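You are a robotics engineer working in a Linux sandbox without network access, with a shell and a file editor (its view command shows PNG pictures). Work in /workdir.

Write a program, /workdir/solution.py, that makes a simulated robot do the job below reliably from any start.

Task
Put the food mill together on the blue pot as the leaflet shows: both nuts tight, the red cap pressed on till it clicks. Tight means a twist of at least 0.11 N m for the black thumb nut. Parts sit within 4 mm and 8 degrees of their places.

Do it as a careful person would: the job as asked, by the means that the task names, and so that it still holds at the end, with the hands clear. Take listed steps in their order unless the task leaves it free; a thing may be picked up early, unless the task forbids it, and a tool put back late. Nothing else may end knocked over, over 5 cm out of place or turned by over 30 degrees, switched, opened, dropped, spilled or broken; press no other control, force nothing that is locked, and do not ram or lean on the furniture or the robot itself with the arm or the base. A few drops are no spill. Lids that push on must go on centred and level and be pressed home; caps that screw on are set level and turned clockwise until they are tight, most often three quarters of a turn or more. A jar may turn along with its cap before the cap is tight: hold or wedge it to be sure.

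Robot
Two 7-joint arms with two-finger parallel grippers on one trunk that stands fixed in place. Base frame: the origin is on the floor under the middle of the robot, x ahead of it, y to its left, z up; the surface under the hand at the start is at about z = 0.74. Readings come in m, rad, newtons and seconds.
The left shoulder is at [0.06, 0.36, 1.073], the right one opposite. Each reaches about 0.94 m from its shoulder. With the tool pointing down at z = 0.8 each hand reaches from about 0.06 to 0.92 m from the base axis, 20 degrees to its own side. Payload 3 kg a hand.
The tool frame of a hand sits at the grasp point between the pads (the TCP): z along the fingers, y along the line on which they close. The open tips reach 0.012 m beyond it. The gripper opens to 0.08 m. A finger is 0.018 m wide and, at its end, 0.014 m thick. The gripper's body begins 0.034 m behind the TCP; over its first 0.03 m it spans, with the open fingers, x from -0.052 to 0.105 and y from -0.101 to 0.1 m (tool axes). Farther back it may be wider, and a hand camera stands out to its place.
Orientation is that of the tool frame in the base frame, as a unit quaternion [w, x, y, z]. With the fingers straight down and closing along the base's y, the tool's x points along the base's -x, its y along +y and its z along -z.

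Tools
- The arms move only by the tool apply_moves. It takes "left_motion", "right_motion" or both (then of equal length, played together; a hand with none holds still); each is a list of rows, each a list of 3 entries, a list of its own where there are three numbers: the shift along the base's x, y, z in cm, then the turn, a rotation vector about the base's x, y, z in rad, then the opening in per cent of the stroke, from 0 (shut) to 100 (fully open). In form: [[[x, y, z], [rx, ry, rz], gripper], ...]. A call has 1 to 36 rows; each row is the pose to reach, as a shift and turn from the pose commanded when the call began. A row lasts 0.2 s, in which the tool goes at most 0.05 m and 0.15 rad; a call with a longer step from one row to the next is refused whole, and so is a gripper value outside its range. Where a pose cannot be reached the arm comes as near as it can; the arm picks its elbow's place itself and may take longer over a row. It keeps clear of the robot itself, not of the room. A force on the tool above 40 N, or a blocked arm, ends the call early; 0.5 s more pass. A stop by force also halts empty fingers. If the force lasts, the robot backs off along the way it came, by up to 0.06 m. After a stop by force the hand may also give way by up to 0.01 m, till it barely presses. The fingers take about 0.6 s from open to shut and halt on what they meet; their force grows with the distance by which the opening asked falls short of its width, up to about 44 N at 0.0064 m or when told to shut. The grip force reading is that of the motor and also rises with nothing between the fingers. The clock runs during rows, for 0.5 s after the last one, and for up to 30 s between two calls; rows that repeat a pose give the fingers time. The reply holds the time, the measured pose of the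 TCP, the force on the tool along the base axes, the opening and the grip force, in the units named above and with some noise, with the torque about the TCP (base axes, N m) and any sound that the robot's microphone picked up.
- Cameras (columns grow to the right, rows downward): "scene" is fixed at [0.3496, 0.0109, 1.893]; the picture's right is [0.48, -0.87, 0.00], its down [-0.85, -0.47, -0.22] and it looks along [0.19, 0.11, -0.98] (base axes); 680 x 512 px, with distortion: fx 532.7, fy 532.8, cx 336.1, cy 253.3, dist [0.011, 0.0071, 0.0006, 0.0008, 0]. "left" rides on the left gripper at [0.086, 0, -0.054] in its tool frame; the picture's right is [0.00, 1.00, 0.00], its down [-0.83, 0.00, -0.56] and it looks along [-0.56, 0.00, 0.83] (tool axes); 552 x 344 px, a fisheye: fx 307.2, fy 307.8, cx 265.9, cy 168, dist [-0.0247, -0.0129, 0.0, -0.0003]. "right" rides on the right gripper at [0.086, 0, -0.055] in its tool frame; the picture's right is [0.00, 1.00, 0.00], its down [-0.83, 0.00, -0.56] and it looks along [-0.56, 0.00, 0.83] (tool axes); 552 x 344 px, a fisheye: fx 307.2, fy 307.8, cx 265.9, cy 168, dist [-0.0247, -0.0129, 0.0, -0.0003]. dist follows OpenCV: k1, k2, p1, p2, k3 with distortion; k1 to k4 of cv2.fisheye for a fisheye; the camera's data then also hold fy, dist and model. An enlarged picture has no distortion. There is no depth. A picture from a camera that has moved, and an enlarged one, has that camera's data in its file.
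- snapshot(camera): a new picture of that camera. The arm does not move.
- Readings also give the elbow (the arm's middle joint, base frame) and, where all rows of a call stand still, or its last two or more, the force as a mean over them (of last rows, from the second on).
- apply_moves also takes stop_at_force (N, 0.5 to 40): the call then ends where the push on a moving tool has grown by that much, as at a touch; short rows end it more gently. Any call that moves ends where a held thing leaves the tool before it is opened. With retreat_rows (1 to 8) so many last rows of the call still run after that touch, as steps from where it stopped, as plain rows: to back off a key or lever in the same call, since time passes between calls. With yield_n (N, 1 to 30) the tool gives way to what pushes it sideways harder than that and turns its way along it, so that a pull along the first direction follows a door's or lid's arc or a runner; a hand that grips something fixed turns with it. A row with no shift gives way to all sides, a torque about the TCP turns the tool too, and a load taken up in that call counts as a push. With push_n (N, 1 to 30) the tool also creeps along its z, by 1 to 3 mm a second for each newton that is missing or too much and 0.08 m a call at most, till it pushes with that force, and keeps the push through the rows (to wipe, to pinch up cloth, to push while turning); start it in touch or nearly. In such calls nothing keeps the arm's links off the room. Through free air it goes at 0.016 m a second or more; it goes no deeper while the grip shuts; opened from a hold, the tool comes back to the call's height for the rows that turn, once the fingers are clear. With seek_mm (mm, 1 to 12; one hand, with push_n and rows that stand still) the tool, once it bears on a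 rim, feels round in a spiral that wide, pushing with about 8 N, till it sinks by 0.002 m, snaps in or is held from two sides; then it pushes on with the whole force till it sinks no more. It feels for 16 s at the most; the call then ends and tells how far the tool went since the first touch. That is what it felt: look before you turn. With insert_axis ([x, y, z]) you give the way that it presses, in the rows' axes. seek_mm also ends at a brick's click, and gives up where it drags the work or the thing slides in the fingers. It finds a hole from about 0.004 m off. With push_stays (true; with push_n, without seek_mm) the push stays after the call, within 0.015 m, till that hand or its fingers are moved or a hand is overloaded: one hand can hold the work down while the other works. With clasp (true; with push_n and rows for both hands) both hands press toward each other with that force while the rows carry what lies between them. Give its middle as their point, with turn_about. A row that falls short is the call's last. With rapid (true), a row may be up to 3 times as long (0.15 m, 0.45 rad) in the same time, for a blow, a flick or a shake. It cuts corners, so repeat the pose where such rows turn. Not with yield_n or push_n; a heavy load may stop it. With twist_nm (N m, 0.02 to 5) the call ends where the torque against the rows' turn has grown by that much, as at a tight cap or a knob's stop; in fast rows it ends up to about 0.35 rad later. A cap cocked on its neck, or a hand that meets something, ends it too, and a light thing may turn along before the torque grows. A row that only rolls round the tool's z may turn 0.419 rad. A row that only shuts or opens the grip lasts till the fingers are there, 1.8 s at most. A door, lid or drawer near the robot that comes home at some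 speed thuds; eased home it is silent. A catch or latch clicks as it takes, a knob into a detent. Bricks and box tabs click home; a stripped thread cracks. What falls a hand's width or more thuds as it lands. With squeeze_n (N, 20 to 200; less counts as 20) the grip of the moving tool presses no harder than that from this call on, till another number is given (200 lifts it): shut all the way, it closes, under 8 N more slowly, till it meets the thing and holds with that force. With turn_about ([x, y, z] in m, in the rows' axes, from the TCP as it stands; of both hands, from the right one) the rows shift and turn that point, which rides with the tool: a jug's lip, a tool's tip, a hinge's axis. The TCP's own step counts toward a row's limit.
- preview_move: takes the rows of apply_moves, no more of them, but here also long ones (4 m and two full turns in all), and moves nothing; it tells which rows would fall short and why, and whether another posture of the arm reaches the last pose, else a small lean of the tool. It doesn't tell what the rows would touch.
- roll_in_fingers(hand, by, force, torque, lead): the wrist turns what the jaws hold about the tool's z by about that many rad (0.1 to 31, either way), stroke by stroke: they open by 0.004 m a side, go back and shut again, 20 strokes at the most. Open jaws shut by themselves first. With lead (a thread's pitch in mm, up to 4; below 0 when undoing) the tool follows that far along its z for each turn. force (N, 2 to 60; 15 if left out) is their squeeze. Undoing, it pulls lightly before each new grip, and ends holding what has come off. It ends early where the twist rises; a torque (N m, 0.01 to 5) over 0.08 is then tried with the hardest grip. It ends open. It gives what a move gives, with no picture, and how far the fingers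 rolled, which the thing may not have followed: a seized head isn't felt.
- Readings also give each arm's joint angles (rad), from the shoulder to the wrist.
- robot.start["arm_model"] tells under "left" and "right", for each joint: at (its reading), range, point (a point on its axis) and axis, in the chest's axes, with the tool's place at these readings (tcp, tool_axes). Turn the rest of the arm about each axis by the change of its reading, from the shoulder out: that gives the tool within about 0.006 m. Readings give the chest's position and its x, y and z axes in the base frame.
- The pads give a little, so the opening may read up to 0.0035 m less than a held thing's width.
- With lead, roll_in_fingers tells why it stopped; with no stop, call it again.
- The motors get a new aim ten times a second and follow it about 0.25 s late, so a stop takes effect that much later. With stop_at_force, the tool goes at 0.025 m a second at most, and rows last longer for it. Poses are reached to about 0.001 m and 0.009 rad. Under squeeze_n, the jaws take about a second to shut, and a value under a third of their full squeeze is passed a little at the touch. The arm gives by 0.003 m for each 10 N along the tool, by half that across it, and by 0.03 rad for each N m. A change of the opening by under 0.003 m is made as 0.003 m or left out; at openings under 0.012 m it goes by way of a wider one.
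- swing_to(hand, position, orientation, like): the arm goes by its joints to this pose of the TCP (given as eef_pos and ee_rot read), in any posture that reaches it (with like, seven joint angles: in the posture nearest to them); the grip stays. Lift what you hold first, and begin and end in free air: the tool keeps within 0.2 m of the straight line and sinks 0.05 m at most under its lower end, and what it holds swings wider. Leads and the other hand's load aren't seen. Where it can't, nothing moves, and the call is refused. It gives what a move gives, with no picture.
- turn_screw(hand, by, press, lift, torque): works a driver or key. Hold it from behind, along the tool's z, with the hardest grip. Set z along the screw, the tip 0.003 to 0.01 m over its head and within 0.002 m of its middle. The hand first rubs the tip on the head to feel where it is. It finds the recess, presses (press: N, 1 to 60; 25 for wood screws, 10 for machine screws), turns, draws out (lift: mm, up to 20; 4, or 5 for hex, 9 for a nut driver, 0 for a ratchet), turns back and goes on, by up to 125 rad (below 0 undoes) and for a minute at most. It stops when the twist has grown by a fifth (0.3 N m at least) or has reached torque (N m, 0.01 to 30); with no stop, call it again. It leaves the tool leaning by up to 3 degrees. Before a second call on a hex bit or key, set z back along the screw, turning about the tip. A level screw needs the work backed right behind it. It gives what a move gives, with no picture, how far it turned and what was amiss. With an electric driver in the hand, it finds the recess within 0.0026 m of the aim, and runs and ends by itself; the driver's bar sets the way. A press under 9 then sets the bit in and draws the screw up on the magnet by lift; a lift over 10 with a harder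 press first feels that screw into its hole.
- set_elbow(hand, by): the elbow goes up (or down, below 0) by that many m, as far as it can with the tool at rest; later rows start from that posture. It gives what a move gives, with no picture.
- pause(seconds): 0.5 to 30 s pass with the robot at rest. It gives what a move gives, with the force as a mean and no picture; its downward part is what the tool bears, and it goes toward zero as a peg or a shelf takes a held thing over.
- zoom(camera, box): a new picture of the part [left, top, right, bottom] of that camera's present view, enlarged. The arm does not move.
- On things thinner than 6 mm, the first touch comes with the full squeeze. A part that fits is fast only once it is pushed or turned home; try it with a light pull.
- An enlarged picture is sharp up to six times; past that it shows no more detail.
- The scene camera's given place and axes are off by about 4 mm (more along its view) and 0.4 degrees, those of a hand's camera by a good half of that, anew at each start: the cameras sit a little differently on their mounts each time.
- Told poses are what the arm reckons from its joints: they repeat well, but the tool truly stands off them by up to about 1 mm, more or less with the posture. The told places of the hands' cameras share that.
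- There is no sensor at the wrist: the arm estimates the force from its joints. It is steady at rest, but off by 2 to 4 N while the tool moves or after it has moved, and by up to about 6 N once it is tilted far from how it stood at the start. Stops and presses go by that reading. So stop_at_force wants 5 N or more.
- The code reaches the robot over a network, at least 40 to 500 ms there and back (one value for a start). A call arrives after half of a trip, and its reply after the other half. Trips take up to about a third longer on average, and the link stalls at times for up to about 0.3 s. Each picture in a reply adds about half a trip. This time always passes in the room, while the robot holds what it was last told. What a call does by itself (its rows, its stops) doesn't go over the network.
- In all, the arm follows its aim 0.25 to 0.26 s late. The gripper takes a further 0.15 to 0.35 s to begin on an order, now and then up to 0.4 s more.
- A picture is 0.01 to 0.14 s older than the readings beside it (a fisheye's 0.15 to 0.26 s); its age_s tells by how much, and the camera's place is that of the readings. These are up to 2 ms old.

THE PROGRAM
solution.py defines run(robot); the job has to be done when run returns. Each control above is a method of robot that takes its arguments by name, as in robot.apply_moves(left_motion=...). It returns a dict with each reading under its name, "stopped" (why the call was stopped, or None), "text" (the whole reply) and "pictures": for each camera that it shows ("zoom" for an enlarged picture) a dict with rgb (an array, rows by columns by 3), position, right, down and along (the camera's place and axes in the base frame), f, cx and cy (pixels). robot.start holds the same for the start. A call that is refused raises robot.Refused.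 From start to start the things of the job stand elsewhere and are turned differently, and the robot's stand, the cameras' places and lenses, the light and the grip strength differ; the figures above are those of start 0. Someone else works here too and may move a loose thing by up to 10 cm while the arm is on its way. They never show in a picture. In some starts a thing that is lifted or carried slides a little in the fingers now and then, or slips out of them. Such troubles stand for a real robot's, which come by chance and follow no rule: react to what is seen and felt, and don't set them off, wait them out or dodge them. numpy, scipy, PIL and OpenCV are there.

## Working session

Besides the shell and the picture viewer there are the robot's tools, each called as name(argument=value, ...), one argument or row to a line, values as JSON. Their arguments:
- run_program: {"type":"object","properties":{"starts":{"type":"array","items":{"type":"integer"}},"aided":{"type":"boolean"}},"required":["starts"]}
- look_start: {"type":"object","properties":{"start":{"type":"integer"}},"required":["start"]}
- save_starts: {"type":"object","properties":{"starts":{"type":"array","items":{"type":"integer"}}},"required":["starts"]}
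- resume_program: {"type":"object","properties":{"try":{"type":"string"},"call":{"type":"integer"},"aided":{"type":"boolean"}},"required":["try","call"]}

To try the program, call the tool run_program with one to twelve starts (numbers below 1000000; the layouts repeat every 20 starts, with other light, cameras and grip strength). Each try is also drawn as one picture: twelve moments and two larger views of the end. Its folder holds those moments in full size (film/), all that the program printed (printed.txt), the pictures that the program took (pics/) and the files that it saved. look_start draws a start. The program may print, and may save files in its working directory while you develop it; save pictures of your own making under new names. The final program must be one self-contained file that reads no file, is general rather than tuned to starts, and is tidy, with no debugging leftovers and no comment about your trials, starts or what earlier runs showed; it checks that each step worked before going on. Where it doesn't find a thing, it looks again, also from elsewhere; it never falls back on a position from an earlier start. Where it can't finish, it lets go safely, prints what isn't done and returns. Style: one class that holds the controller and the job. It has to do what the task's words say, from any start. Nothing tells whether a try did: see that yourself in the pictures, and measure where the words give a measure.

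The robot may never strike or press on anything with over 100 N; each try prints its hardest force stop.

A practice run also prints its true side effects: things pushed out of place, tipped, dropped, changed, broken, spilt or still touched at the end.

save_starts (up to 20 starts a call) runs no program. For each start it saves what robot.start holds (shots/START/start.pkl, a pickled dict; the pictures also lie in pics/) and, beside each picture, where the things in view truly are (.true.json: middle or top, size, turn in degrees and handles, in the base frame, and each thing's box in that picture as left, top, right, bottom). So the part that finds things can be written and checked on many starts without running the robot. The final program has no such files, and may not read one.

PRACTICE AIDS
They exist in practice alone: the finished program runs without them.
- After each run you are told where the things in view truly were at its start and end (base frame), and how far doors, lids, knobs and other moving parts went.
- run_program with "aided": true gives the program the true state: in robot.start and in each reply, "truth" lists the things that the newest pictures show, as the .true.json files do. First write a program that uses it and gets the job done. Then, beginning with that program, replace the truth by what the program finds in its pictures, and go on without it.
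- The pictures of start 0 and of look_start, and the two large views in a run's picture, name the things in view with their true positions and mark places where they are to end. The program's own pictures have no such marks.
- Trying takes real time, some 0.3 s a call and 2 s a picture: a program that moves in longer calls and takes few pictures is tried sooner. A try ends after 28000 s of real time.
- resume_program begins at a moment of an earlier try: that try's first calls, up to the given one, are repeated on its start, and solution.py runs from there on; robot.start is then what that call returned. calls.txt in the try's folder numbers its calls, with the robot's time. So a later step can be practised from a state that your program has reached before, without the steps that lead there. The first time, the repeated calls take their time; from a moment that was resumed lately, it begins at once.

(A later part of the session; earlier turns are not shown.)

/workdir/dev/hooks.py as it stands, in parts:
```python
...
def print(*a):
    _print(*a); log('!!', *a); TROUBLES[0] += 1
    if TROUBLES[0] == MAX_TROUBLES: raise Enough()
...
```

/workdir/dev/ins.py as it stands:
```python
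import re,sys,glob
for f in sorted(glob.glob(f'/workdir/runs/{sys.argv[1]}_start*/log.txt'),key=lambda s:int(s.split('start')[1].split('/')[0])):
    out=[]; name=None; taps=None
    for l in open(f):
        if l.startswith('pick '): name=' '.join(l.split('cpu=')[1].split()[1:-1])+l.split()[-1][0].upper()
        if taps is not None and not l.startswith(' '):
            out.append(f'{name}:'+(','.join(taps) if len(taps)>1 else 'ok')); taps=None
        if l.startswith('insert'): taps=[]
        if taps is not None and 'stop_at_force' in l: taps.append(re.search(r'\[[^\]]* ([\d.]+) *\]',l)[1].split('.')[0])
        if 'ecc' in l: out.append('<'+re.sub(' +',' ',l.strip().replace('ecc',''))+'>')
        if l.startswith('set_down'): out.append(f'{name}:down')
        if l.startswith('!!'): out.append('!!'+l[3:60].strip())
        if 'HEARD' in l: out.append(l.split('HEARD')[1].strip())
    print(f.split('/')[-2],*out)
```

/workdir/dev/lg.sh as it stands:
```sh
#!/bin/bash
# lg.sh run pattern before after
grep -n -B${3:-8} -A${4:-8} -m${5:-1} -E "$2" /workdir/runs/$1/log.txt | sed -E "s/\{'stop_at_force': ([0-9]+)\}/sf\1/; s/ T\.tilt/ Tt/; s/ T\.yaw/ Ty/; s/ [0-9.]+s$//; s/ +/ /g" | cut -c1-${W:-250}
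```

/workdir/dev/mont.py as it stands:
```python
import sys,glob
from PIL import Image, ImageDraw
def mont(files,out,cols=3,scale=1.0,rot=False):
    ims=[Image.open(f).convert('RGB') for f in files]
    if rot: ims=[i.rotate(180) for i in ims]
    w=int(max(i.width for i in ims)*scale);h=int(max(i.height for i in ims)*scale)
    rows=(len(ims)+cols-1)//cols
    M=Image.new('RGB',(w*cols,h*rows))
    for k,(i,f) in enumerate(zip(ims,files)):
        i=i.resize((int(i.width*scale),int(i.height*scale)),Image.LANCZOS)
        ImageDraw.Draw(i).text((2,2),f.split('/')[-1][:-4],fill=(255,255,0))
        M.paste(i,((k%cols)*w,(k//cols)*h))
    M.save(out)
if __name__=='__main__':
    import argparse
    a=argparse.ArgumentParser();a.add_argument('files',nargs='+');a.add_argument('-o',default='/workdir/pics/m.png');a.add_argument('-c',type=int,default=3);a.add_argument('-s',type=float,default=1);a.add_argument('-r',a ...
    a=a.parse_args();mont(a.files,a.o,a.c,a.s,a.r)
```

run_program(
  starts=[4,8,9,13,15,16,17,18,19,26,31,34],
  aided=true,
)

```text
start 4: the program ran to its end; ended at 939 s after 423 calls; force stops 0; side effects: none; picture: runs/026_start4/film.png
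truly, at the start (base frame, m): blue enamel pot middle [0.614, 0.187, 0.78], turned 11.0 degrees; mill hopper middle [0.576, 0.504, 0.788], turned -79.0 degrees; sieve disc middle [0.61, -0.19, 0.757], turned -90.0 degrees; mill paddle middle [0.61, -0.06, 0.794], turned -90.0 degrees; spacer sleeve middle [0.671, -0.31, 0.754], turned 52.0 degrees; cross bar middle [0.419, 0.455, 0.752], turned -102.0 degrees; mill crank middle [0.505, -0.164, 0.771], turned -90.0 degrees; black thumb nut middle [0.385, 0.128, 0.748], turned 58.0 degrees; black thumb nut middle [0.459, -0.084, 0.756], turned 37.0 degrees; red spindle cap middle [0.412, -0.153, 0.757], turned -119.0 degrees; paddle board middle [0.53, -0.125, 0.752], turned -90.0 degrees
truly, at the end (base frame, m): blue enamel pot middle [0.614, 0.185, 0.78], turned 10.0 degrees; mill hopper middle [0.615, 0.185, 0.841], turned -127.0 degrees; sieve disc middle [0.614, 0.185, 0.812], turned -35.0 degrees; mill paddle middle [0.614, 0.184, 0.851], turned -128.0 degrees; spacer sleeve middle [0.614, 0.184, 0.845], turned 108.0 degrees; cross bar middle [0.615, 0.184, 0.864], turned -127.0 degrees; mill crank middle [0.639, 0.165, 0.89], turned -38.0 degrees; black thumb nut middle [0.674, 0.264, 0.876], turned 44.0 degrees; black thumb nut middle [0.555, 0.107, 0.876], turned 22.0 degrees; red spindle cap middle [0.615, 0.183, 0.892], turned -75.0 degrees; hopper board middle [0.532, 0.495, 0.744], turned -79.0 degrees
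the food mill is together
end t=938.6 calls=423 cpu=80 real=1177

start 8: the program ran to its end; ended at 1077 s after 488 calls; force stops 0; side effects: none; picture: runs/026_start8/film.png
truly, at the start (base frame, m): blue enamel pot middle [0.627, 0.224, 0.78], turned -16.0 degrees; mill hopper middle [0.683, 0.473, 0.788], turned -93.0 degrees; sieve disc middle [0.757, -0.195, 0.757], turned -173.0 degrees; mill paddle middle [0.772, -0.053, 0.791], turned 99.0 degrees; spacer sleeve middle [0.477, 0.138, 0.754], turned 121.0 degrees; cross bar middle [0.518, 0.586, 0.752], turned -69.0 degrees; mill crank middle [0.653, -0.039, 0.771], turned -102.0 degrees; black thumb nut middle [0.49, 0.188, 0.748], turned -172.0 degrees; black thumb nut middle [0.647, 0.05, 0.756], turned -27.0 degrees; red spindle cap middle [0.453, 0.037, 0.749], turned 101.0 degrees; paddle board middle [0.636, -0.079, 0.752], turned -92.0 degrees; hopper board middle [0.63, 0.513, 0.744], turned -89.0 degrees
truly, at the end (base frame, m): blue enamel pot middle [0.626, 0.223, 0.78], turned -16.0 degrees; mill hopper middle [0.628, 0.223, 0.841], turned -107.0 degrees; sieve disc middle [0.627, 0.223, 0.812], turned -176.0 degrees; mill paddle middle [0.627, 0.223, 0.851], turned 74.0 degrees; spacer sleeve middle [0.628, 0.222, 0.845], turned 13.0 degrees; cross bar middle [0.627, 0.223, 0.864], turned -107.0 degrees; mill crank middle [0.657, 0.214, 0.891], turned -17.0 degrees; black thumb nut middle [0.656, 0.317, 0.876], turned 108.0 degrees; black thumb nut middle [0.599, 0.13, 0.876], turned -88.0 degrees; red spindle cap middle [0.628, 0.222, 0.891], turned 131.0 degrees; hopper board middle [0.63, 0.513, 0.744], turned -89.0 degrees
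disc: the disc is no longer where it was
the food mill is together
end t=1076.9 calls=488 cpu=110 real=1337

start 9: the program ran to its end; ended at 1006 s after 465 calls; force stops 0; side effects: none; picture: runs/026_start9/film.png
truly, at the start (base frame, m): blue enamel pot middle [0.663, 0.233, 0.78], turned -69.0 degrees; mill hopper middle [0.642, 0.589, 0.788], turned -9.0 degrees; sieve disc middle [0.696, -0.198, 0.755], turned 99.0 degrees; mill paddle middle [0.77, 0.072, 0.789], turned -1.0 degrees; spacer sleeve middle [0.564, -0.135, 0.762], turned -108.0 degrees; cross bar middle [0.586, 0.4, 0.749], turned -171.0 degrees; mill crank middle [0.606, -0.025, 0.771], turned 69.0 degrees; black thumb nut middle [0.5, -0.04, 0.756], turned 41.0 degrees; black thumb nut middle [0.526, 0.171, 0.748], turned -66.0 degrees; red spindle cap middle [0.488, -0.102, 0.757], turned -36.0 degrees; paddle board middle [0.641, -0.041, 0.752], turned -96.0 degrees
truly, at the end (base frame, m): blue enamel pot middle [0.663, 0.233, 0.78], turned -69.0 degrees; mill hopper middle [0.664, 0.233, 0.841], turned -90.0 degrees; sieve disc middle [0.664, 0.233, 0.812], turned -69.0 degrees; mill paddle middle [0.665, 0.233, 0.851], turned 89.0 degrees; spacer sleeve middle [0.665, 0.233, 0.845], turned -95.0 degrees; cross bar middle [0.664, 0.233, 0.864], turned -90.0 degrees; mill crank middle [0.696, 0.232, 0.891], turned -1.0 degrees; black thumb nut middle [0.664, 0.135, 0.876], turned 64.0 degrees; black thumb nut middle [0.664, 0.331, 0.876], turned -162.0 degrees; red spindle cap middle [0.666, 0.233, 0.891], turned -6.0 degrees; hopper board middle [0.648, 0.552, 0.744], turned -86.0 degrees
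the food mill is together
end t=1005.8 calls=465 cpu=87 real=1232

start 13: the program ran to its end; ended at 1080 s after 480 calls; force stops 0; side effects: none; picture: runs/026_start13/film.png
truly, at the start (base frame, m): blue enamel pot middle [0.66, 0.224, 0.78], turned -166.0 degrees; mill hopper middle [0.589, 0.491, 0.788], turned -89.0 degrees; sieve disc middle [0.726, -0.215, 0.757], turned 157.0 degrees; mill paddle middle [0.451, -0.082, 0.791], turned 94.0 degrees; spacer sleeve middle [0.532, 0.06, 0.754], turned 119.0 degrees; cross bar middle [0.44, 0.563, 0.752], turned -95.0 degrees; mill crank middle [0.558, -0.124, 0.771], turned -123.0 degrees; black thumb nut middle [0.463, 0.109, 0.748], turned 41.0 degrees; black thumb nut middle [0.491, 0.194, 0.748], turned -155.0 degrees; red spindle cap middle [0.507, -0.299, 0.749], turned 47.0 degrees; paddle board middle [0.58, -0.125, 0.752], turned -90.0 degrees; hopper board middle [0.544, 0.49, 0.744], turned -89.0 degrees; food mill leaflet middle [0.948, 0.203, 0.873], turned -104.0 degrees
truly, at the end (base frame, m): blue enamel pot middle [0.66, 0.223, 0.78], turned -166.0 degrees; mill hopper middle [0.66, 0.223, 0.841], turned -108.0 degrees; sieve disc middle [0.66, 0.223, 0.812], turned -147.0 degrees; mill paddle middle [0.661, 0.222, 0.851], turned 71.0 degrees; spacer sleeve middle [0.661, 0.222, 0.845], turned 41.0 degrees; cross bar middle [0.66, 0.222, 0.864], turned -108.0 degrees; mill crank middle [0.69, 0.212, 0.89], turned -19.0 degrees; black thumb nut middle [0.629, 0.13, 0.876], turned 34.0 degrees; black thumb nut middle [0.691, 0.316, 0.876], turned 136.0 degrees; red spindle cap middle [0.662, 0.221, 0.892], turned 17.0 degrees; hopper board middle [0.544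, 0.49, 0.744], turned -89.0 degrees
the food mill is together
end t=1079.5 calls=480 cpu=101 real=1393

start 15: the program ran to its end; ended at 1182 s after 488 calls; force stops 0; side effects: none; picture: runs/026_start15/film.png
truly, at the start (base frame, m): blue enamel pot middle [0.669, 0.116, 0.78], turned 168.0 degrees; mill hopper middle [0.681, 0.409, 0.788], turned -90.0 degrees; sieve disc middle [0.787, -0.238, 0.756], turned -146.0 degrees; mill paddle middle [0.509, 0.005, 0.783], turned -175.0 degrees; spacer sleeve middle [0.603, -0.392, 0.754], turned 91.0 degrees; cross bar middle [0.483, 0.308, 0.751], turned -99.0 degrees; mill crank middle [0.594, -0.272, 0.771], turned -26.0 degrees; black thumb nut middle [0.54, -0.201, 0.756], turned -159.0 degrees; black thumb nut middle [0.743, -0.053, 0.748], turned -92.0 degrees; red spindle cap middle [0.68, -0.154, 0.757], turned -44.0 degrees; paddle board middle [0.63, -0.225, 0.752], turned -90.0 degrees; hopper board middle [0.636, 0.409, 0.744], turned -90.0 degrees; food mill leaflet middle [0.916, 0.097, 0.873], turned -92.0 degrees
truly, at the end (base frame, m): blue enamel pot middle [0.67, 0.113, 0.78], turned 165.0 degrees; mill hopper middle [0.67, 0.113, 0.841], turned -137.0 degrees; sieve disc middle [0.671, 0.112, 0.812], turned -126.0 degrees; mill paddle middle [0.67, 0.113, 0.851], turned 44.0 degrees; spacer sleeve middle [0.67, 0.114, 0.845], turned 141.0 degrees; cross bar middle [0.67, 0.112, 0.864], turned -137.0 degrees; mill crank middle [0.649, 0.135, 0.89], turned 134.0 degrees; black thumb nut middle [0.598, 0.047, 0.876], turned -174.0 degrees; black thumb nut middle [0.742, 0.18, 0.876], turned 170.0 degrees; red spindle cap middle [0.669, 0.114, 0.892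], turned -104.0 degrees
nut 1: nut 1 isn't tight yet
the food mill is together
end t=1181.6 calls=488 cpu=89 real=1476

start 16: the program ran to its end; ended at 1181 s after 483 calls; force stops 0; side effects: none; picture: runs/026_start16/film.png
truly, at the start (base frame, m): blue enamel pot middle [0.56, 0.238, 0.78], turned -101.0 degrees; mill hopper middle [0.588, 0.538, 0.788], turned -89.0 degrees; sieve disc middle [0.686, -0.223, 0.757], turned 177.0 degrees; mill paddle middle [0.518, -0.264, 0.785], turned 102.0 degrees; spacer sleeve middle [0.484, 0.02, 0.762], turned 1.0 degrees; cross bar middle [0.438, 0.264, 0.744], turned 92.0 degrees; mill crank middle [0.508, -0.107, 0.771], turned -24.0 degrees; black thumb nut middle [0.677, 0.089, 0.748], turned 147.0 degrees; black thumb nut middle [0.416, -0.272, 0.748], turned 89.0 degrees; red spindle cap middle [0.471, -0.157, 0.757], turned 89.0 degrees; food mill leaflet middle [0.82, 0.212, 0.873], turned -87.0 degrees; paddle board middle [0.541, -0.095, 0.752], turned -91.0 degrees; hopper board middle [0.543, 0.537, 0.744], turned -89.0 degrees
truly, at the end (base frame, m): blue enamel pot middle [0.56, 0.238, 0.78], turned -101.0 degrees; mill hopper middle [0.559, 0.238, 0.841], turned -119.0 degrees; sieve disc middle [0.559, 0.237, 0.812], turned -127.0 degrees; mill paddle middle [0.559, 0.237, 0.851], turned 61.0 degrees; spacer sleeve middle [0.559, 0.237, 0.845], turned 0.0 degrees; cross bar middle [0.559, 0.238, 0.864], turned 61.0 degrees; mill crank middle [0.586, 0.222, 0.89], turned -29.0 degrees; black thumb nut middle [0.607, 0.323, 0.876], turned 76.0 degrees; black thumb nut middle [0.511, 0.152, 0.876], turned 86.0 degrees; red spindle cap middle [0.56, 0.237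, 0.893], turned 118.0 degrees; hopper board middle [0.543, 0.537, 0.744], turned -89.0 degrees
crank: the crank is no longer where it was
the food mill is together
end t=1181.0 calls=483 cpu=94 real=1404

start 17: the program ran to its end; ended at 1079 s after 400 calls; force stops 0; side effects: none; picture: runs/026_start17/film.png
truly, at the start (base frame, m): blue enamel pot middle [0.663, 0.105, 0.78], turned -107.0 degrees; mill hopper middle [0.666, 0.42, 0.788], turned -82.0 degrees; sieve disc middle [0.759, -0.317, 0.756], turned 102.0 degrees; mill paddle middle [0.665, -0.103, 0.791], turned 25.0 degrees; spacer sleeve middle [0.532, -0.284, 0.762], turned 100.0 degrees; cross bar middle [0.502, 0.438, 0.752], turned -90.0 degrees; mill crank middle [0.586, -0.218, 0.771], turned -76.0 degrees; black thumb nut middle [0.516, 0.17, 0.748], turned 16.0 degrees; black thumb nut middle [0.519, 0.114, 0.748], turned 134.0 degrees; red spindle cap middle [0.602, -0.301, 0.757], turned -179.0 degrees; hopper board middle [0.61, 0.408, 0.744], turned -95.0 degrees; paddle board middle [0.63, -0.175, 0.752], turned -90.0 degrees; food mill leaflet middle [0.974, 0.172, 0.873], turned -100.0 degrees
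truly, at the end (base frame, m): blue enamel pot middle [0.663, 0.104, 0.78], turned -107.0 degrees; mill hopper middle [0.663, 0.104, 0.841], turned -113.0 degrees; sieve disc middle [0.662, 0.104, 0.812], turned 163.0 degrees; mill paddle middle [0.663, 0.103, 0.851], turned 68.0 degrees; spacer sleeve middle [0.663, 0.104, 0.845], turned 146.0 degrees; cross bar middle [0.663, 0.104, 0.864], turned -112.0 degrees; mill crank middle [0.692, 0.092, 0.89], turned -22.0 degrees; black thumb nut middle [0.625, 0.014, 0.876], turned -56.0 degrees; black thumb nut middle [0.7, 0.195, 0.876], turned 81.0 degrees; red spindle cap middle [0.663, 0.102, 0.893], turned -119.0 degrees
the food mill is together
end t=1078.6 calls=400 cpu=86 real=1264

start 18: the program ran to its end; ended at 1075 s after 428 calls; force stops 0; side effects: none; picture: runs/026_start18/film.png
truly, at the start (base frame, m): blue enamel pot middle [0.69, 0.081, 0.78], turned -16.0 degrees; mill hopper middle [0.675, 0.365, 0.788], turned -90.0 degrees; sieve disc middle [0.743, -0.308, 0.757], turned -173.0 degrees; mill paddle middle [0.766, -0.176, 0.791], turned -114.0 degrees; spacer sleeve middle [0.459, -0.295, 0.754], turned -111.0 degrees; cross bar middle [0.505, 0.284, 0.752], turned -116.0 degrees; mill crank middle [0.579, -0.28, 0.771], turned 89.0 degrees; black thumb nut middle [0.555, -0.049, 0.748], turned 149.0 degrees; black thumb nut middle [0.508, 0.028, 0.748], turned -13.0 degrees; red spindle cap middle [0.59, -0.418, 0.749], turned 19.0 degrees; paddle board middle [0.63, -0.225, 0.752], turned -90.0 degrees; food mill leaflet middle [0.969, 0.109, 0.873], turned -85.0 degrees; hopper board middle [0.63, 0.365, 0.744], turned -90.0 degrees
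truly, at the end (base frame, m): blue enamel pot middle [0.69, 0.087, 0.78], turned -21.0 degrees; mill hopper middle [0.69, 0.087, 0.841], turned -149.0 degrees; sieve disc middle [0.691, 0.087, 0.812], turned -132.0 degrees; mill paddle middle [0.691, 0.087, 0.85], turned -147.0 degrees; spacer sleeve middle [0.691, 0.088, 0.845], turned -84.0 degrees; cross bar middle [0.691, 0.087, 0.864], turned -149.0 degrees; mill crank middle [0.675, 0.113, 0.891], turned 122.0 degrees; black thumb nut middle [0.774, 0.137, 0.876], turned 45.0 degrees; black thumb nut middle [0.606, 0.036, 0.876], turned -16.0 degrees; red spindle cap middle [0.691, 0.088, 0.891], turned 79.0 degrees
nut 2: nut 2 isn't tight yet
the food mill is together
end t=1074.9 calls=428 cpu=84 real=1347

start 19: the program ran to its end; ended at 1106 s after 479 calls; force stops 0; side effects: none; picture: runs/026_start19/film.png
truly, at the start (base frame, m): blue enamel pot middle [0.649, 0.101, 0.78], turned -129.0 degrees; mill hopper middle [0.625, 0.467, 0.788], turned -89.0 degrees; sieve disc middle [0.66, -0.24, 0.757], turned -90.0 degrees; mill paddle middle [0.761, -0.077, 0.784], turned 0.0 degrees; spacer sleeve middle [0.506, 0.051, 0.754], turned 170.0 degrees; cross bar middle [0.474, 0.198, 0.744], turned 111.0 degrees; mill crank middle [0.555, -0.214, 0.771], turned -90.0 degrees; black thumb nut middle [0.448, 0.038, 0.748], turned 169.0 degrees; black thumb nut middle [0.399, -0.322, 0.748], turned 33.0 degrees; red spindle cap middle [0.74, -0.363, 0.749], turned -146.0 degrees; paddle board middle [0.58, -0.175, 0.752], turned -90.0 degrees; hopper board middle [0.58, 0.466, 0.744], turned -89.0 degrees; food mill leaflet middle [0.917, 0.115, 0.873], turned -86.0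 degrees
truly, at the end (base frame, m): blue enamel pot middle [0.648, 0.1, 0.78], turned -129.0 degrees; mill hopper middle [0.648, 0.1, 0.841], turned -112.0 degrees; sieve disc middle [0.647, 0.1, 0.812], turned -44.0 degrees; mill paddle middle [0.648, 0.1, 0.851], turned 67.0 degrees; spacer sleeve middle [0.648, 0.099, 0.845], turned -129.0 degrees; cross bar middle [0.647, 0.099, 0.864], turned 68.0 degrees; mill crank middle [0.677, 0.088, 0.89], turned -23.0 degrees; black thumb nut middle [0.685, 0.191, 0.876], turned -155.0 degrees; black thumb nut middle [0.61, 0.01, 0.876], turned 32.0 degrees; red spindle cap middle [0.649, 0.099, 0.893], turned -87.0 degrees; hopper board middle [0.58, 0.466, 0.744], turned -89.0 degrees
sleeve: the sleeve is no longer where it was
cap: the cap hasn't clicked home
the food mill is together
end t=1105.9 calls=479 cpu=101 real=1346

start 26: the program ran to its end; ended at 1064 s after 457 calls; force stops 0; side effects: none; picture: runs/026_start26/film.png
truly, at the start (base frame, m): blue enamel pot middle [0.565, 0.161, 0.78], turned -27.0 degrees; mill hopper middle [0.53, 0.447, 0.788], turned -115.0 degrees; sieve disc middle [0.607, -0.229, 0.757], turned 152.0 degrees; mill paddle middle [0.56, -0.06, 0.794], turned -90.0 degrees; spacer sleeve middle [0.327, 0.142, 0.754], turned -40.0 degrees; cross bar middle [0.344, 0.496, 0.752], turned 100.0 degrees; mill crank middle [0.439, -0.111, 0.771], turned -175.0 degrees; black thumb nut middle [0.308, -0.198, 0.752], turned -87.0 degrees; black thumb nut middle [0.653, -0.058, 0.748], turned 29.0 degrees; red spindle cap middle [0.569, -0.334, 0.749], turned 51.0 degrees; paddle board middle [0.48, -0.125, 0.752], turned -90.0 degrees; food mill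 leaflet middle [0.832, 0.17, 0.873], turned -76.0 degrees; hopper board middle [0.478, 0.473, 0.744], turned -92.0 degrees
truly, at the end (base frame, m): blue enamel pot middle [0.565, 0.16, 0.78], turned -27.0 degrees; mill hopper middle [0.565, 0.16, 0.841], turned -130.0 degrees; sieve disc middle [0.565, 0.159, 0.812], turned 178.0 degrees; mill paddle middle [0.566, 0.159, 0.851], turned -130.0 degrees; spacer sleeve middle [0.566, 0.159, 0.845], turned -59.0 degrees; cross bar middle [0.566, 0.159, 0.864], turned 51.0 degrees; mill crank middle [0.59, 0.139, 0.89], turned -40.0 degrees; black thumb nut middle [0.503, 0.084, 0.876], turned -67.0 degrees; black thumb nut middle [0.627, 0.235, 0.876], turned 17.0 degrees; red spindle cap middle [0.567, 0.159, 0.893], turned 95.0 degrees; hopper board middle [0.478, 0.473, 0.744], turned -92.0 degrees
the food mill is together
end t=1064.1 calls=457 cpu=89 real=1315

start 31: the program ran to its end; ended at 1202 s after 582 calls; force stops 0; side effects: none; picture: runs/026_start31/film.png
truly, at the start (base frame, m): blue enamel pot middle [0.749, 0.263, 0.78], turned -141.0 degrees; mill hopper middle [0.699, 0.545, 0.788], turned -89.0 degrees; sieve disc middle [0.79, -0.262, 0.754], turned -26.0 degrees; mill paddle middle [0.811, 0.051, 0.787], turned -60.0 degrees; spacer sleeve middle [0.702, 0.119, 0.754], turned -56.0 degrees; cross bar middle [0.557, 0.517, 0.752], turned 82.0 degrees; mill crank middle [0.704, -0.098, 0.771], turned 93.0 degrees; black thumb nut middle [0.587, 0.06, 0.752], turned 179.0 degrees; black thumb nut middle [0.534, 0.142, 0.748], turned 46.0 degrees; red spindle cap middle [0.616, -0.21, 0.757], turned -157.0 degrees; hopper board middle [0.654, 0.544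, 0.744], turned -89.0 degrees; paddle board middle [0.714, -0.098, 0.752], turned -93.0 degrees
truly, at the end (base frame, m): blue enamel pot middle [0.749, 0.263, 0.78], turned -141.0 degrees; mill hopper middle [0.75, 0.263, 0.841], turned -122.0 degrees; sieve disc middle [0.75, 0.263, 0.812], turned -90.0 degrees; mill paddle middle [0.751, 0.263, 0.851], turned -123.0 degrees; spacer sleeve middle [0.75, 0.263, 0.845], turned 177.0 degrees; cross bar middle [0.751, 0.263, 0.864], turned 58.0 degrees; mill crank middle [0.777, 0.246, 0.89], turned -33.0 degrees; black thumb nut middle [0.802, 0.346, 0.876], turned -93.0 degrees; black thumb nut middle [0.697, 0.18, 0.876], turned 29.0 degrees; red spindle cap middle [0.752, 0.263, 0.893], turned -158.0 degrees; hopper board middle [0.654, 0.544, 0.744], turned -89.0 degrees
paddle: the disc is no longer where it was
cap: the cap is no longer where it was
the food mill is together
end t=1201.5 calls=582 cpu=119 real=1485

start 34: the program ran to its end; ended at 1028 s after 407 calls; force stops 0; side effects: none; picture: runs/026_start34/film.png
truly, at the start (base frame, m): blue enamel pot middle [0.584, 0.187, 0.78], turned 166.0 degrees; mill hopper middle [0.575, 0.472, 0.788], turned 33.0 degrees; sieve disc middle [0.673, -0.085, 0.757], turned -120.0 degrees; mill paddle middle [0.354, -0.172, 0.787], turned 30.0 degrees; spacer sleeve middle [0.811, -0.04, 0.754], turned -35.0 degrees; cross bar middle [0.381, 0.493, 0.751], turned -76.0 degrees; mill crank middle [0.484, -0.091, 0.771], turned -70.0 degrees; black thumb nut middle [0.452, 0.3, 0.748], turned 119.0 degrees; black thumb nut middle [0.358, 0.132, 0.748], turned 24.0 degrees; red spindle cap middle [0.456, -0.191, 0.757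], turned 93.0 degrees; paddle board middle [0.53, -0.075, 0.752], turned -90.0 degrees
truly, at the end (base frame, m): blue enamel pot middle [0.584, 0.186, 0.78], turned 166.0 degrees; mill hopper middle [0.584, 0.186, 0.841], turned 56.0 degrees; sieve disc middle [0.583, 0.186, 0.812], turned -97.0 degrees; mill paddle middle [0.584, 0.186, 0.851], turned 57.0 degrees; spacer sleeve middle [0.584, 0.186, 0.845], turned 10.0 degrees; cross bar middle [0.584, 0.186, 0.864], turned -124.0 degrees; mill crank middle [0.61, 0.169, 0.89], turned -33.0 degrees; black thumb nut middle [0.638, 0.268, 0.876], turned 79.0 degrees; black thumb nut middle [0.53, 0.105, 0.876], turned 6.0 degrees; red spindle cap middle [0.585, 0.185, 0.892], turned 138.0 degrees; hopper board middle [0.536, 0.507, 0.744], turned -89.0 degrees
the food mill is together
end t=1027.9 calls=407 cpu=78 real=1215
```

```bash
cd /workdir; python3 dev/ins.py 026 | sed -E 's/< (drag|after)? ?\[[^]]*\]> ?//g; s/!!the food mill is together !!end//'; W=330 dev/lg.sh 026_start15 "tight yet" 14 0 1;  W=330 dev/lg.sh 026_start18 "tight yet" 14 0 1; W=250 dev/lg.sh 026_start19 "clicked home" 22 24 1
```

```text
026_start4 hopperL:ok discR:ok paddleL:ok sleeveR:895,860 barL:ok nut 1L:ok nut 2L:ok crankL:ok capL:ok 'snap'  t=938.6 calls=423 cpu=80 real=1177
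026_start8 hopperL:ok discR:down !!disc: the disc is no longer where it was discL:ok paddleL:ok sleeveL:ok barL:ok nut 1L:ok nut 2R:ok crankL:ok capL:ok 'snap'  t=1076.9 calls=488 cpu=110 real=1337
026_start9 hopperL:ok discR:down discL:ok paddleL:ok sleeveL:896,896,862 barL:down barL:ok nut 1L:ok nut 2L:ok crankR:down crankL:ok capL:ok 'snap'  t=1005.8 calls=465 cpu=87 real=1232
026_start13 hopperL:ok discR:down discL:ok paddleL:ok sleeveL:896,861 barL:ok nut 1L:ok nut 2L:ok crankL:ok capL:907,899 'snap'  t=1079.5 calls=480 cpu=101 real=1393
026_start15 hopperL:ok discR:ok paddleL:ok sleeveR:895,895,861 barL:884,884,884,884,884,875 nut 1R:down nut 1L:ok !!nut 1: nut 1 isn't tight yet nut 2L:ok crankR:ok capR:ok 'snap'  t=1181.6 calls=488 cpu=89 real=1476
026_start16 hopperL:ok discR:ok paddleR:ok sleeveL:896,861 barL:down barL:ok nut 1L:ok nut 2R:ok !!crank: the crank is no longer where it was crankL:ok capL:ok 'snap'  t=1181.0 calls=483 cpu=94 real=1404
026_start17 hopperL:ok discR:ok paddleR:ok sleeveR:ok barL:ok nut 1L:ok nut 2L:ok crankL:ok capR:ok 'snap'  t=1078.6 calls=400 cpu=86 real=1264
026_start18 hopperL:ok discR:ok paddleR:ok sleeveL:ok barL:ok nut 1L:ok nut 2R:ok !!nut 2: nut 2 isn't tight yet crankR:ok capR:ok 'snap'  t=1074.9 calls=428 cpu=84 real=1347
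026_start19 hopperL:ok discR:ok paddleR:ok !!sleeve: the sleeve is no longer where it was sleeveR:ok barL:ok nut 1L:ok nut 2R:ok crankL:ok capR:ok 'snap' !!cap: the cap hasn't clicked home  t=1105.9 calls=479 cpu=101 real=1346
026_start26 hopperL:ok discR:ok paddleR:ok sleeveR:896,861 barL:882,873 nut 1L:ok nut 2L:down nut 2R:down nut 2L:895,890 crankL:ok capR:ok 'snap'  t=1064.1 calls=457 cpu=89 real=1315
026_start31 hopperL:ok discR:down discL:ok !!paddle: the disc is no longer where it was paddleL:down paddleL:ok sleeveL:ok barL:882,873 nut 1L:down nut 1L:897,897,897,897,891 nut 2L:ok crankR:down crankL:ok capL:ok 'snap' !!cap: the cap is no longer where it was  t=1201.5 calls=582 cpu=119 real=1485
026_start34 hopperL:ok discR:ok paddleL:ok sleeveR:ok barL:ok nut 1L:ok nut 2L:ok crankL:ok capL:ok 'snap'  t=1027.9 calls=407 cpu=78 real=1215
173-release #294 t=489.1 cpu=56
174- fit95 #300 nut q=0.75 at [728.2 194.8 873.5] moved [-0. 0.4 -1.3] tilt 0.6 yaw -59.8 err [ 0.3 -0.2 -0.5] Tt 0 Ty -150.0
175- fit96 #300 nut q=0.76 at [728.3 194.7 873.5] moved [-0. 0.4 -1.3] tilt 0.6 yaw -59.9 err [ 0.3 -0.2 -0.5] Tt 0 Ty -150.0
176-tighten #300 t=496.6 cpu=57 nut 1
177- fit97 #302 nut q=0.78 at [728.1 194.5 873.5] moved [-0.1 -0.2 0. ] tilt 0.5 yaw -60.0 err [ 0.2 -0.5 -0.5] Tt 0 Ty -150.0
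178- fit98 #304 nut q=0.79 at [728. 194.8 873.8] moved [-0.1 0.3 0.3] tilt 0.7 yaw -60.0 err [ 0.1 -0.2 -0.2] Tt 0 Ty -150.0
179- fit99 #306 nut q=0.75 at [728. 194.9 873.8] moved [-0. 0.1 0. ] tilt 0.8 yaw -59.9 err [ 0.1 -0.2 -0.2] Tt 0 Ty -150.0
180- #308 t=509.7 l [728.2 194.6 888.6] w 0.039 F [1.5, -1.8, 0.5] M [0.18, 0.27, 0.15] sf8 
181- #310 t=574.8 l [727.1 196. 886.4] w 0.0365 F [0.6, 1.0, 0.9] M [-0.08, -0.01, -0.01] {'hand': 'left', 'by': 20, 'force': 15, 'torque': 0.2, 'lead': 1} fingers rolled: 18.675 | strokes: 7
182- #311 t=636.4 l [726.2 196. 885.5] w 0.0374 F [2.5, -0.5, 1.0] M [0.07, 0.26, -0.05] {'hand': 'left', 'by': 20, 'force': 15, 'torque': 0.2, 'lead': 1} fingers rolled: 15.708 | strokes: 6
183- #312 t=679.6 l [725.7 196.3 885. ] w 0.0368 F [1.0, -1.0, 0.3] M [0.04, 0.11, 0.04] {'hand': 'left', 'by': 20, 'force': 15, 'torque': 0.2, 'lead': 1} fingers rolled: 3.648 | strokes: 5 | stopped: the twist at the wrist rose to the torque asked for | STOP the twist at the wrist rose to the torque asked for
184- #313 t=698.9 l [726.1 197.2 882.1] w 0.0 F [2.6, -1.5, 2.6] M [0.22, 0.32, 0.08] {'hand': 'left', 'by': 20, 'force': 15, 'torque': 0.2, 'lead': 1} fingers rolled: 1.117 | strokes: 2 | stopped: the grip shut on nothing | STOP the grip shut on nothing
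185-find_mill #315 t=701.7 cpu=59
186- fit100 #319 bar on hopper q=0.95 at [670.4 113.9 860.1] moved [ 0.3 -2.2 0.2] tilt 0.7 yaw 43.6 
187:!! nut 1: nut 1 isn't tight yet
210-release #295 t=629.6 cpu=66
211- fit133 #301 nut q=0.61 at [625.3 4.1 875.2] moved [-0.7 -1.4 -0.5] tilt 2.5 yaw 31.3 err [-0.5 -0.7 1.2] Tt 0 Ty 30.0
212- fit134 #301 nut q=0.61 at [625.2 4.1 875. ] moved [-0.7 -1.4 -0.7] tilt 3.0 yaw 31.3 err [-0.5 -0.7 1. ] Tt 0 Ty 30.0
213-tighten #301 t=637.0 cpu=67 nut 2
214- fit135 #304 nut q=0.59 at [625.6 5.2 873. ] moved [ 0.3 1.1 -2.2] tilt 1.5 yaw 29.9 err [-0.2 0.2 -1. ] Tt 0 Ty 30.0
215- fit136 #306 nut q=0.64 at [625.6 5.2 873. ] moved [ 0.1 0. -0. ] tilt 1.2 yaw 29.7 err [-0.2 0.2 -1. ] Tt 0 Ty 30.0
216- fit137 #308 nut q=0.63 at [625.6 5.4 873.1] moved [-0. 0.2 0.1] tilt 0.8 yaw 29.7 err [-0.3 0.3 -0.9] Tt 0 Ty 30.0
217- #310 t=656.3 l [625.9 5.5 887.8] w 0.0391 F [-1.3, -0.1, 2.5] M [-0.04, -0.14, 0.0] sf8 
218- #312 t=721.1 l [624.4 6. 885.8] w 0.0374 F [-1.7, -0.5, 0.4] M [-0.01, -0.17, -0.02] {'hand': 'left', 'by': 20, 'force': 15, 'torque': 0.2, 'lead': 1} fingers rolled: 18.5 | strokes: 7
219- #313 t=782.9 l [624.2 6.2 884. ] w 0.0374 F [-1.4, -2.3, -0.9] M [0.24, -0.2, -0.07] {'hand': 'left', 'by': 20, 'force': 15, 'torque': 0.2, 'lead': 1} fingers rolled: 15.708 | strokes: 6
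220- #314 t=817.8 l [623.8 7.5 883.6] w 0.0371 F [-1.9, 1.2, -1.5] M [-0.22, -0.25, -0.13] {'hand': 'left', 'by': 20, 'force': 15, 'torque': 0.2, 'lead': 1} fingers rolled: 4.084 | strokes: 4 | stopped: the twist at the wrist rose to the torque asked for | STOP the twist at the wrist rose to the torque asked for
221- #315 t=849.1 l [614.4 6.9 882.3] w 0.0 F [-0.2, -0.6, 0.8] M [0.07, -0.14, -0.15] {'hand': 'left', 'by': 20, 'force': 15, 'torque': 0.2, 'lead': 1} fingers rolled: 3.211 | strokes: 3 | stopped: the grip shut on nothing | STOP the grip shut on nothing
222-find_mill #317 t=852.1 cpu=68
223- fit138 #321 bar on hopper q=0.93 at [688.7 85.8 859. ] moved [-0.5 6. -1.5] tilt 0.5 yaw 37.1 
224:!! nut 2: nut 2 isn't tight yet
292- fit182 #426 cap q=0.97 at [ 740. -363.3 740.9] moved [0.2 0.1 0. ] tilt 0.4 yaw 0.0 err [ 0. -0.2 0.9] Tt 0 Ty -146.0
293- #428 t=1026.9 r [ 741.4 -361.6 755.7] w 0.0348 F [0.7, 1.8, 0.4] M [-0.2, 0.1, 0.05] sf8 
294-line_up #430 t=1030.5 cpu=95 1.047 J [[-0.414, -0.452, -0.302], [-0.087, 0.745, 0.094]]
295- fit183 #432 cap q=0.88 at [613.7 90.6 928.1] moved [-0.4 -0.3 -0. ] tilt 0.3 yaw 59.9 err [-0.4 -0.4 1.1] Tt 0 Ty -87.0
296- fit184 #432 cap q=0.88 at [613.7 90.4 928.2] moved [-0.3 -0.5 0. ] tilt 0.3 yaw 59.9 err [-0.3 -0.5 1.2] Tt 0 Ty -87.0
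297- fit185 #432 cap q=0.73 at [613.8 90.4 928.2] moved [-0.2 -0.5 0. ] tilt 0.9 yaw 59.9 err [-0.3 -0.6 1.2] Tt 0 Ty -87.0
298- fit186 #434 paddle q=0.82 at [647.3 99.9 808. ] moved [ 0.2 -0.1 0.3] tilt 1.2 yaw -109.4 err [ 0.2 -0.2 0. ] Tt 2 Ty 67.0
299- fit187 #437 paddle q=0.74 at [647.3 99.9 808.1] moved [0. 0. 0.] tilt 1.2 yaw -109.3 err [ 0.2 -0.1 0.1] Tt 2 Ty 67.0
300- fit188 #439 cap q=0.88 at [648.6 99.5 908.9] moved [ 0.1 -0.1 0. ] tilt 0.1 yaw 60.0 err [-0.4 -0.5 0.9] Tt 0 Ty -87.0
301- fit189 #439 cap q=0.88 at [648.6 99.2 909.1] moved [ 0.1 -0.4 0.3] tilt 0.1 yaw 60.0 err [-0.4 -0.8 1.1] Tt 0 Ty -87.0
302- fit190 #439 cap q=0.81 at [648.7 98.9 909.4] moved [ 0.2 -0.7 0.6] tilt 0.1 yaw 60.0 err [-0.3 -1.1 1.4] Tt 0 Ty -87.0
303- fit191 #441 paddle q=0.66 at [647.1 99.9 808.1] moved [-0.3 -0. 0.1] tilt 1.3 yaw -109.1 err [ 0.1 -0.1 0.1] Tt 2 Ty 67.0
304-insert #441 t=1040.8 cpu=98 1.047 0.0007
305- #446 t=1052.2 r [648.3 102.3 899.5] w 0.0189 F [1.8, 0.3, -0.7] M [0.1, 0.33, -0.13] sf6 
306-release #446 t=1052.2 cpu=98
307- #447 t=1053.6 r [648.4 102.3 898.5] w 0.0549 F [0.3, -0.1, -1.1] M [0.09, 0.16, -0.07] heard: snap | HEARD 'snap'
308- fit192 #452 cap q=0.80 at [648.7 99.6 884.3] moved [-0. -0.4 -0.2] tilt 2.4 yaw 60.0 err [ 0.1 -0.3 0.3] Tt 2 Ty -87.0
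309-press_cap #452 t=1060.2 cpu=98 cap
310- #454 t=1068.4 r [649. 100.1 914.8] w 0.0 F [-0.1, -2.0, 2.0] M [0.41, 0.12, -0.02] sf14 STOP stopped in row 17 (right hand): the force on the tool changed by as much as was 
311- fit193 #457 cap q=0.98 at [648.9 99.4 885. ] moved [ 0.2 -0.2 0.7] tilt 0.9 yaw 60.0 err [ 0.1 -0.6 1. ] Tt 1 Ty -87.0
312- fit194 #459 cap q=0.96 at [649.1 99.7 884.7] moved [ 0.1 0.3 -0.4] tilt 0.9 yaw 60.0 err [ 0.2 -0.3 0.7] Tt 1 Ty -87.0
313- fit195 #461 cap q=0.93 at [649.1 99.8 884.6] moved [-0. 0. -0.] tilt 1.0 yaw 60.0 err [ 0.2 -0.3 0.6] Tt 1 Ty -87.0
314:!! cap: the cap hasn't clicked home
315-recover #461 t=1075.2 cpu=99
316-find_mill #461 t=1075.2 cpu=99
317- fit196 #465 bar on hopper q=0.98 at [647.7 99.7 860.5] moved [ 0.2 -0.3 0.1] tilt 0.2 yaw 67.2 
318-install #465 t=1080.5 cpu=100 cap J [[-0.414, -0.452, -0.302], [0.461, 0.55, 0.222]]
319- fit197 #469 cap q=0.94 at [649.2 99.9 884. ] moved [-0.1 0.4 -0.7] tilt 1.4 yaw 60.0 err [ 0.4 -0.2 -0. ] Tt 1 Ty -87.0
320-press_cap #469 t=1085.3 cpu=100 cap
321- #471 t=1093.7 r [649.7 101.1 914.9] w 0.0 F [-1.7, 1.7, 1.1] M [-0.07, -0.09, 0.04] sf14 STOP stopped in row 17 (right hand): the force on the tool changed by as much as was 
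322- fit198 #474 cap q=0.98 at [648.7 99.6 884.7] moved [-0.4 -0.3 0.7] tilt 0.9 yaw 60.0 err [-0.1 0.6 0.7] Tt 1 Ty -87.0
323- fit199 #476 cap q=0.90 at [649. 100. 884.1] moved [ 0.2 0.5 -0.6] tilt 1.0 yaw 60.0 err [0.1 1. 0.1] Tt 1 Ty -87.0
324- fit200 #478 cap q=0.87 at [649. 100. 884.1] moved [-0. 0. 0.] tilt 1.0 yaw 60.0 err [0.2 1. 0.1] Tt 1 Ty -87.0
325-!! the food mill is together
326-!! end t=1105.9 calls=479 cpu=101 real=1346
```

```bash
cd /workdir && for r in runs/026_start*; do echo "$r $(tac $r/log.txt | awk '/^insert/{exit} {print}' | tac | grep -E 'stop_at_force|HEARD|cap q=' | sed -E 's/.*cap q=([0-9.]+) at \[[^]]* ([0-9.]+) *\].* err \[[^]]* (-?[0-9.]+) *\].*/z\2(e\3)/; s/.*#[0-9]+ t=[0-9.]+ . \[[^]]* ([0-9.]+) *\] w ([0-9.]+) F (\[[^]]*\]).*(HEARD.*)/TCP\1 w\2 SNAP/; s/.*#[0-9]+ t=[0-9.]+ . \[[^]]* ([0-9.]+) *\] w ([0-9.]+) F.*STOP.*/TCP\1 stop/; s/.*#[0-9]+ t=[0-9.]+ . \[[^]]* ([0-9.]+) *\] w ([0-9.]+) F.*/TCP\1/' | head -8 | tr '\n' ' ')"; done; W=200 dev/lg.sh 026_start31 "disc is no longer" 12 0 1;  W=200 dev/lg.sh 026_start31 "cap is no longer" 10 8 1
```

```text
runs/026_start13 TCP907.6 stop TCP899.6 z884.1(e0.1) TCP913. w0.0 SNAP z882.8(e-0.2) z882.9(e-0.1) z882.7(e-0.3) 
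runs/026_start15 TCP897.7 z883.3(e-0.7) TCP912.8 w0.0 SNAP z883.3(e0.3) z882.8(e-0.2) z882.8(e-0.2) 
runs/026_start16 TCP899.5 z884.3(e0.3) TCP913.9 w0.0 SNAP z884.8(e0.8) z884.4(e0.4) z884.4(e0.4) 
runs/026_start17 TCP899.9 z883.1(e-0.9) TCP914.2 w0.0 SNAP z884.(e0.) z884.(e-0.) z883.9(e-0.1) 
runs/026_start18 TCP898.8 z884.1(e0.1) TCP911.9 w0.0 SNAP z882.2(e0.2) z881.7(e-0.3) z881.8(e-0.2) 
runs/026_start19 TCP899.5 TCP898.5 w0.0549 SNAP z884.3(e0.3) TCP914.8 stop z885.(e1.) z884.7(e0.7) z884.6(e0.6) z884.(e-0.) 
runs/026_start26 TCP899.5 TCP898.6 w0.0552 SNAP z884.3(e0.3) TCP913.9 stop z884.1(e0.1) z883.6(e-0.5) z883.6(e-0.4) 
runs/026_start31 TCP900.4 TCP898.8 w0.055 SNAP z883.3(e-0.7) z883.2(e-0.8) TCP914.5 stop z885.5(e1.5) z885.3(e1.3) z883.6(e-0.4) 
runs/026_start34 TCP899.1 stop z883.3(e-0.7) TCP912.9 w0.0 SNAP z882.8(e-0.2) z882.5(e-0.5) z882.5(e-0.5) 
runs/026_start4 TCP898.7 stop z884.3(e0.3) TCP913.1 w0.0 SNAP z883.(e-0.) z882.7(e-0.3) z882.7(e-0.3) 
runs/026_start8 TCP898.9 z884.(e0.) TCP912.8 w0.0 SNAP z882.9(e0.9) z883.2(e1.2) z883.2(e1.2) 
runs/026_start9 TCP899.8 z884.3(e0.3) z884.3(e0.3) TCP913.1 w0.0 SNAP z883.1(e1.1) z883.2(e1.2) z883.2(e1.2) 
65- -> left pitch/yaw at pick [-4. -9.9 0. ] -85 goal 66
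66-pick #118 t=165.1 cpu=24 paddle left
67- fit35 #120 paddle q=0.89 at [818.7 39. 746.6] moved [0.3 1.2 0.8] tilt 18.9 yaw 121.0 err [-0.1 -0.5 0.3] Tt 19 Ty -60.0
68- #122 t=174.2 l [808.8 51.6 800.7] w 0.025 F [-0.9, 1.0, 1.9] M [-0.14, -0.15, 0.1] sf8 
69-line_up #124 t=177.4 cpu=24 1.158 J [[0.141, 1.03, 0.398], [-0.161, -0.499, -0.536]]
70- fit36 #126 paddle q=0.94 at [771.8 234.4 898. ] moved [0.5 0.2 0.4] tilt 0.3 yaw 65.4 err [-0.4 -0.4 -0. ] Tt 0 Ty -114.0
71- fit37 #126 paddle q=0.94 at [771.8 234.5 898. ] moved [0.6 0.3 0.5] tilt 0.3 yaw 65.5 err [-0.3 -0.3 0. ] Tt 0 Ty -114.0
72- fit38 #126 paddle q=0.95 at [771.8 234.5 898. ] moved [0.6 0.3 0.4] tilt 0.3 yaw 65.5 err [-0.3 -0.3 0. ] Tt 0 Ty -114.0
73- fit39 #127 hopper q=0.85 at [748.7 262.3 800.2] moved [ 0.5 0.9 -0.6] tilt 0.2 yaw 66.0 err [-0.1 -0.7 -0.3] Tt 0 Ty -114.0
74- fit40 #129 disc q=0.58 at [750.8 262.8 806.5] moved [2.9 2. 2.8] tilt 0.3 yaw -59.9 err [2.8 0.7 3.5] Tt 0 Ty -81.0
75- fit41 #131 hopper q=0.93 at [748.5 262.1 800. ] moved [-0.2 -0.2 -0.2] tilt 0.3 yaw 66.1 err [-0.4 -0.8 -0.5] Tt 0 Ty -114.0
76- fit42 #133 disc q=0.30 at [750.3 263. 806. ] moved [-0.5 0.2 -0.5] tilt 0.3 yaw -59.9 err [2.3 0.9 3. ] Tt 0 Ty -81.0
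77:!! paddle: the disc is no longer where it was
374-insert #546 t=1149.2 cpu=116 0.0 0.0007
375- #551 t=1158.8 l [752.4 261.3 900.4] w 0.0189 F [-1.9, 1.3, 5.6] M [0.18, -0.18, 0.22] sf6 
376-release #551 t=1158.8 cpu=116
377- #552 t=1160.0 l [752.3 261.4 898.8] w 0.055 F [-1.4, 1.6, 2.9] M [0.12, -0.18, 0.18] heard: snap | HEARD 'snap'
378- fit226 #557 cap q=0.64 at [751.1 261.6 883.3] moved [-0.2 -1.7 -1.3] tilt 4.5 yaw -0.2 err [-0.2 -1.5 -0.7] Tt 1 Ty -158.0
379- fit227 #557 cap q=0.62 at [751.1 261.6 883.2] moved [-0.3 -1.7 -1.3] tilt 4.9 yaw -0.2 err [-0.2 -1.5 -0.8] Tt 1 Ty -158.0
380-press_cap #557 t=1165.3 cpu=116 cap
381- #559 t=1172.8 l [754.5 261.8 914.5] w 0.0 F [-2.6, 0.9, 3.0] M [0.03, -0.18, 0.31] sf14 STOP stopped in row 16 (left hand): the force on the tool changed by as much as was a
382- fit228 #562 cap q=0.58 at [751.8 262. 885.5] moved [0.6 0.4 2.2] tilt 3.7 yaw -0.2 err [ 0.3 -1.1 1.5] Tt 1 Ty -158.0
383- fit229 #564 cap q=0.36 at [751.8 261.8 885.3] moved [ 0. -0.2 -0.2] tilt 3.6 yaw -0.2 err [ 0.4 -1.3 1.3] Tt 1 Ty -158.0
384:!! cap: the cap is no longer where it was
385-recover #564 t=1176.6 cpu=117
386-find_mill #564 t=1176.6 cpu=117
387- fit230 #568 bar on hopper q=0.80 at [749.1 260.7 859.3] moved [-0.5 -0.2 -0.7] tilt 0.8 yaw 58.1 
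388-install #568 t=1180.9 cpu=118 cap J [[0.072, 0.614, 0.134], [-0.913, -0.435, 0.175]]
389- fit231 #572 cap q=0.71 at [751.1 261.8 883.6] moved [-0.2 -0. -1.9] tilt 2.1 yaw -0.0 err [-0.5 -1.2 -0.4] Tt 1 Ty -158.0
390- fit232 #572 cap q=0.72 at [751. 261.8 883.8] moved [-0.3 -0. -1.7] tilt 2.0 yaw -0.0 err [-0.7 -1.3 -0.2] Tt 1 Ty -158.0
391-press_cap #572 t=1184.7 cpu=118 cap
392- #574 t=1192.4 l [751.7 262.5 914.4] w 0.0 F [-1.5, 0.8, 3.4] M [-0.1, -0.14, 0.34] sf14 STOP stopped in row 16 (left hand): the force on the tool changed by as much as was a
```

```bash
cd /workdir && python3 dev/mont.py runs/026_start31/fit226_cap.jpg runs/026_start31/fit229_cap.jpg runs/026_start31/fit042_disc.jpg runs/026_start18/fit133_nut.jpg -c 1 -s 0.6;  python3 -c "
from PIL import Image; print(Image.open('/workdir/pics/m.png').size)"
```

```text
(1324, 1324)
```

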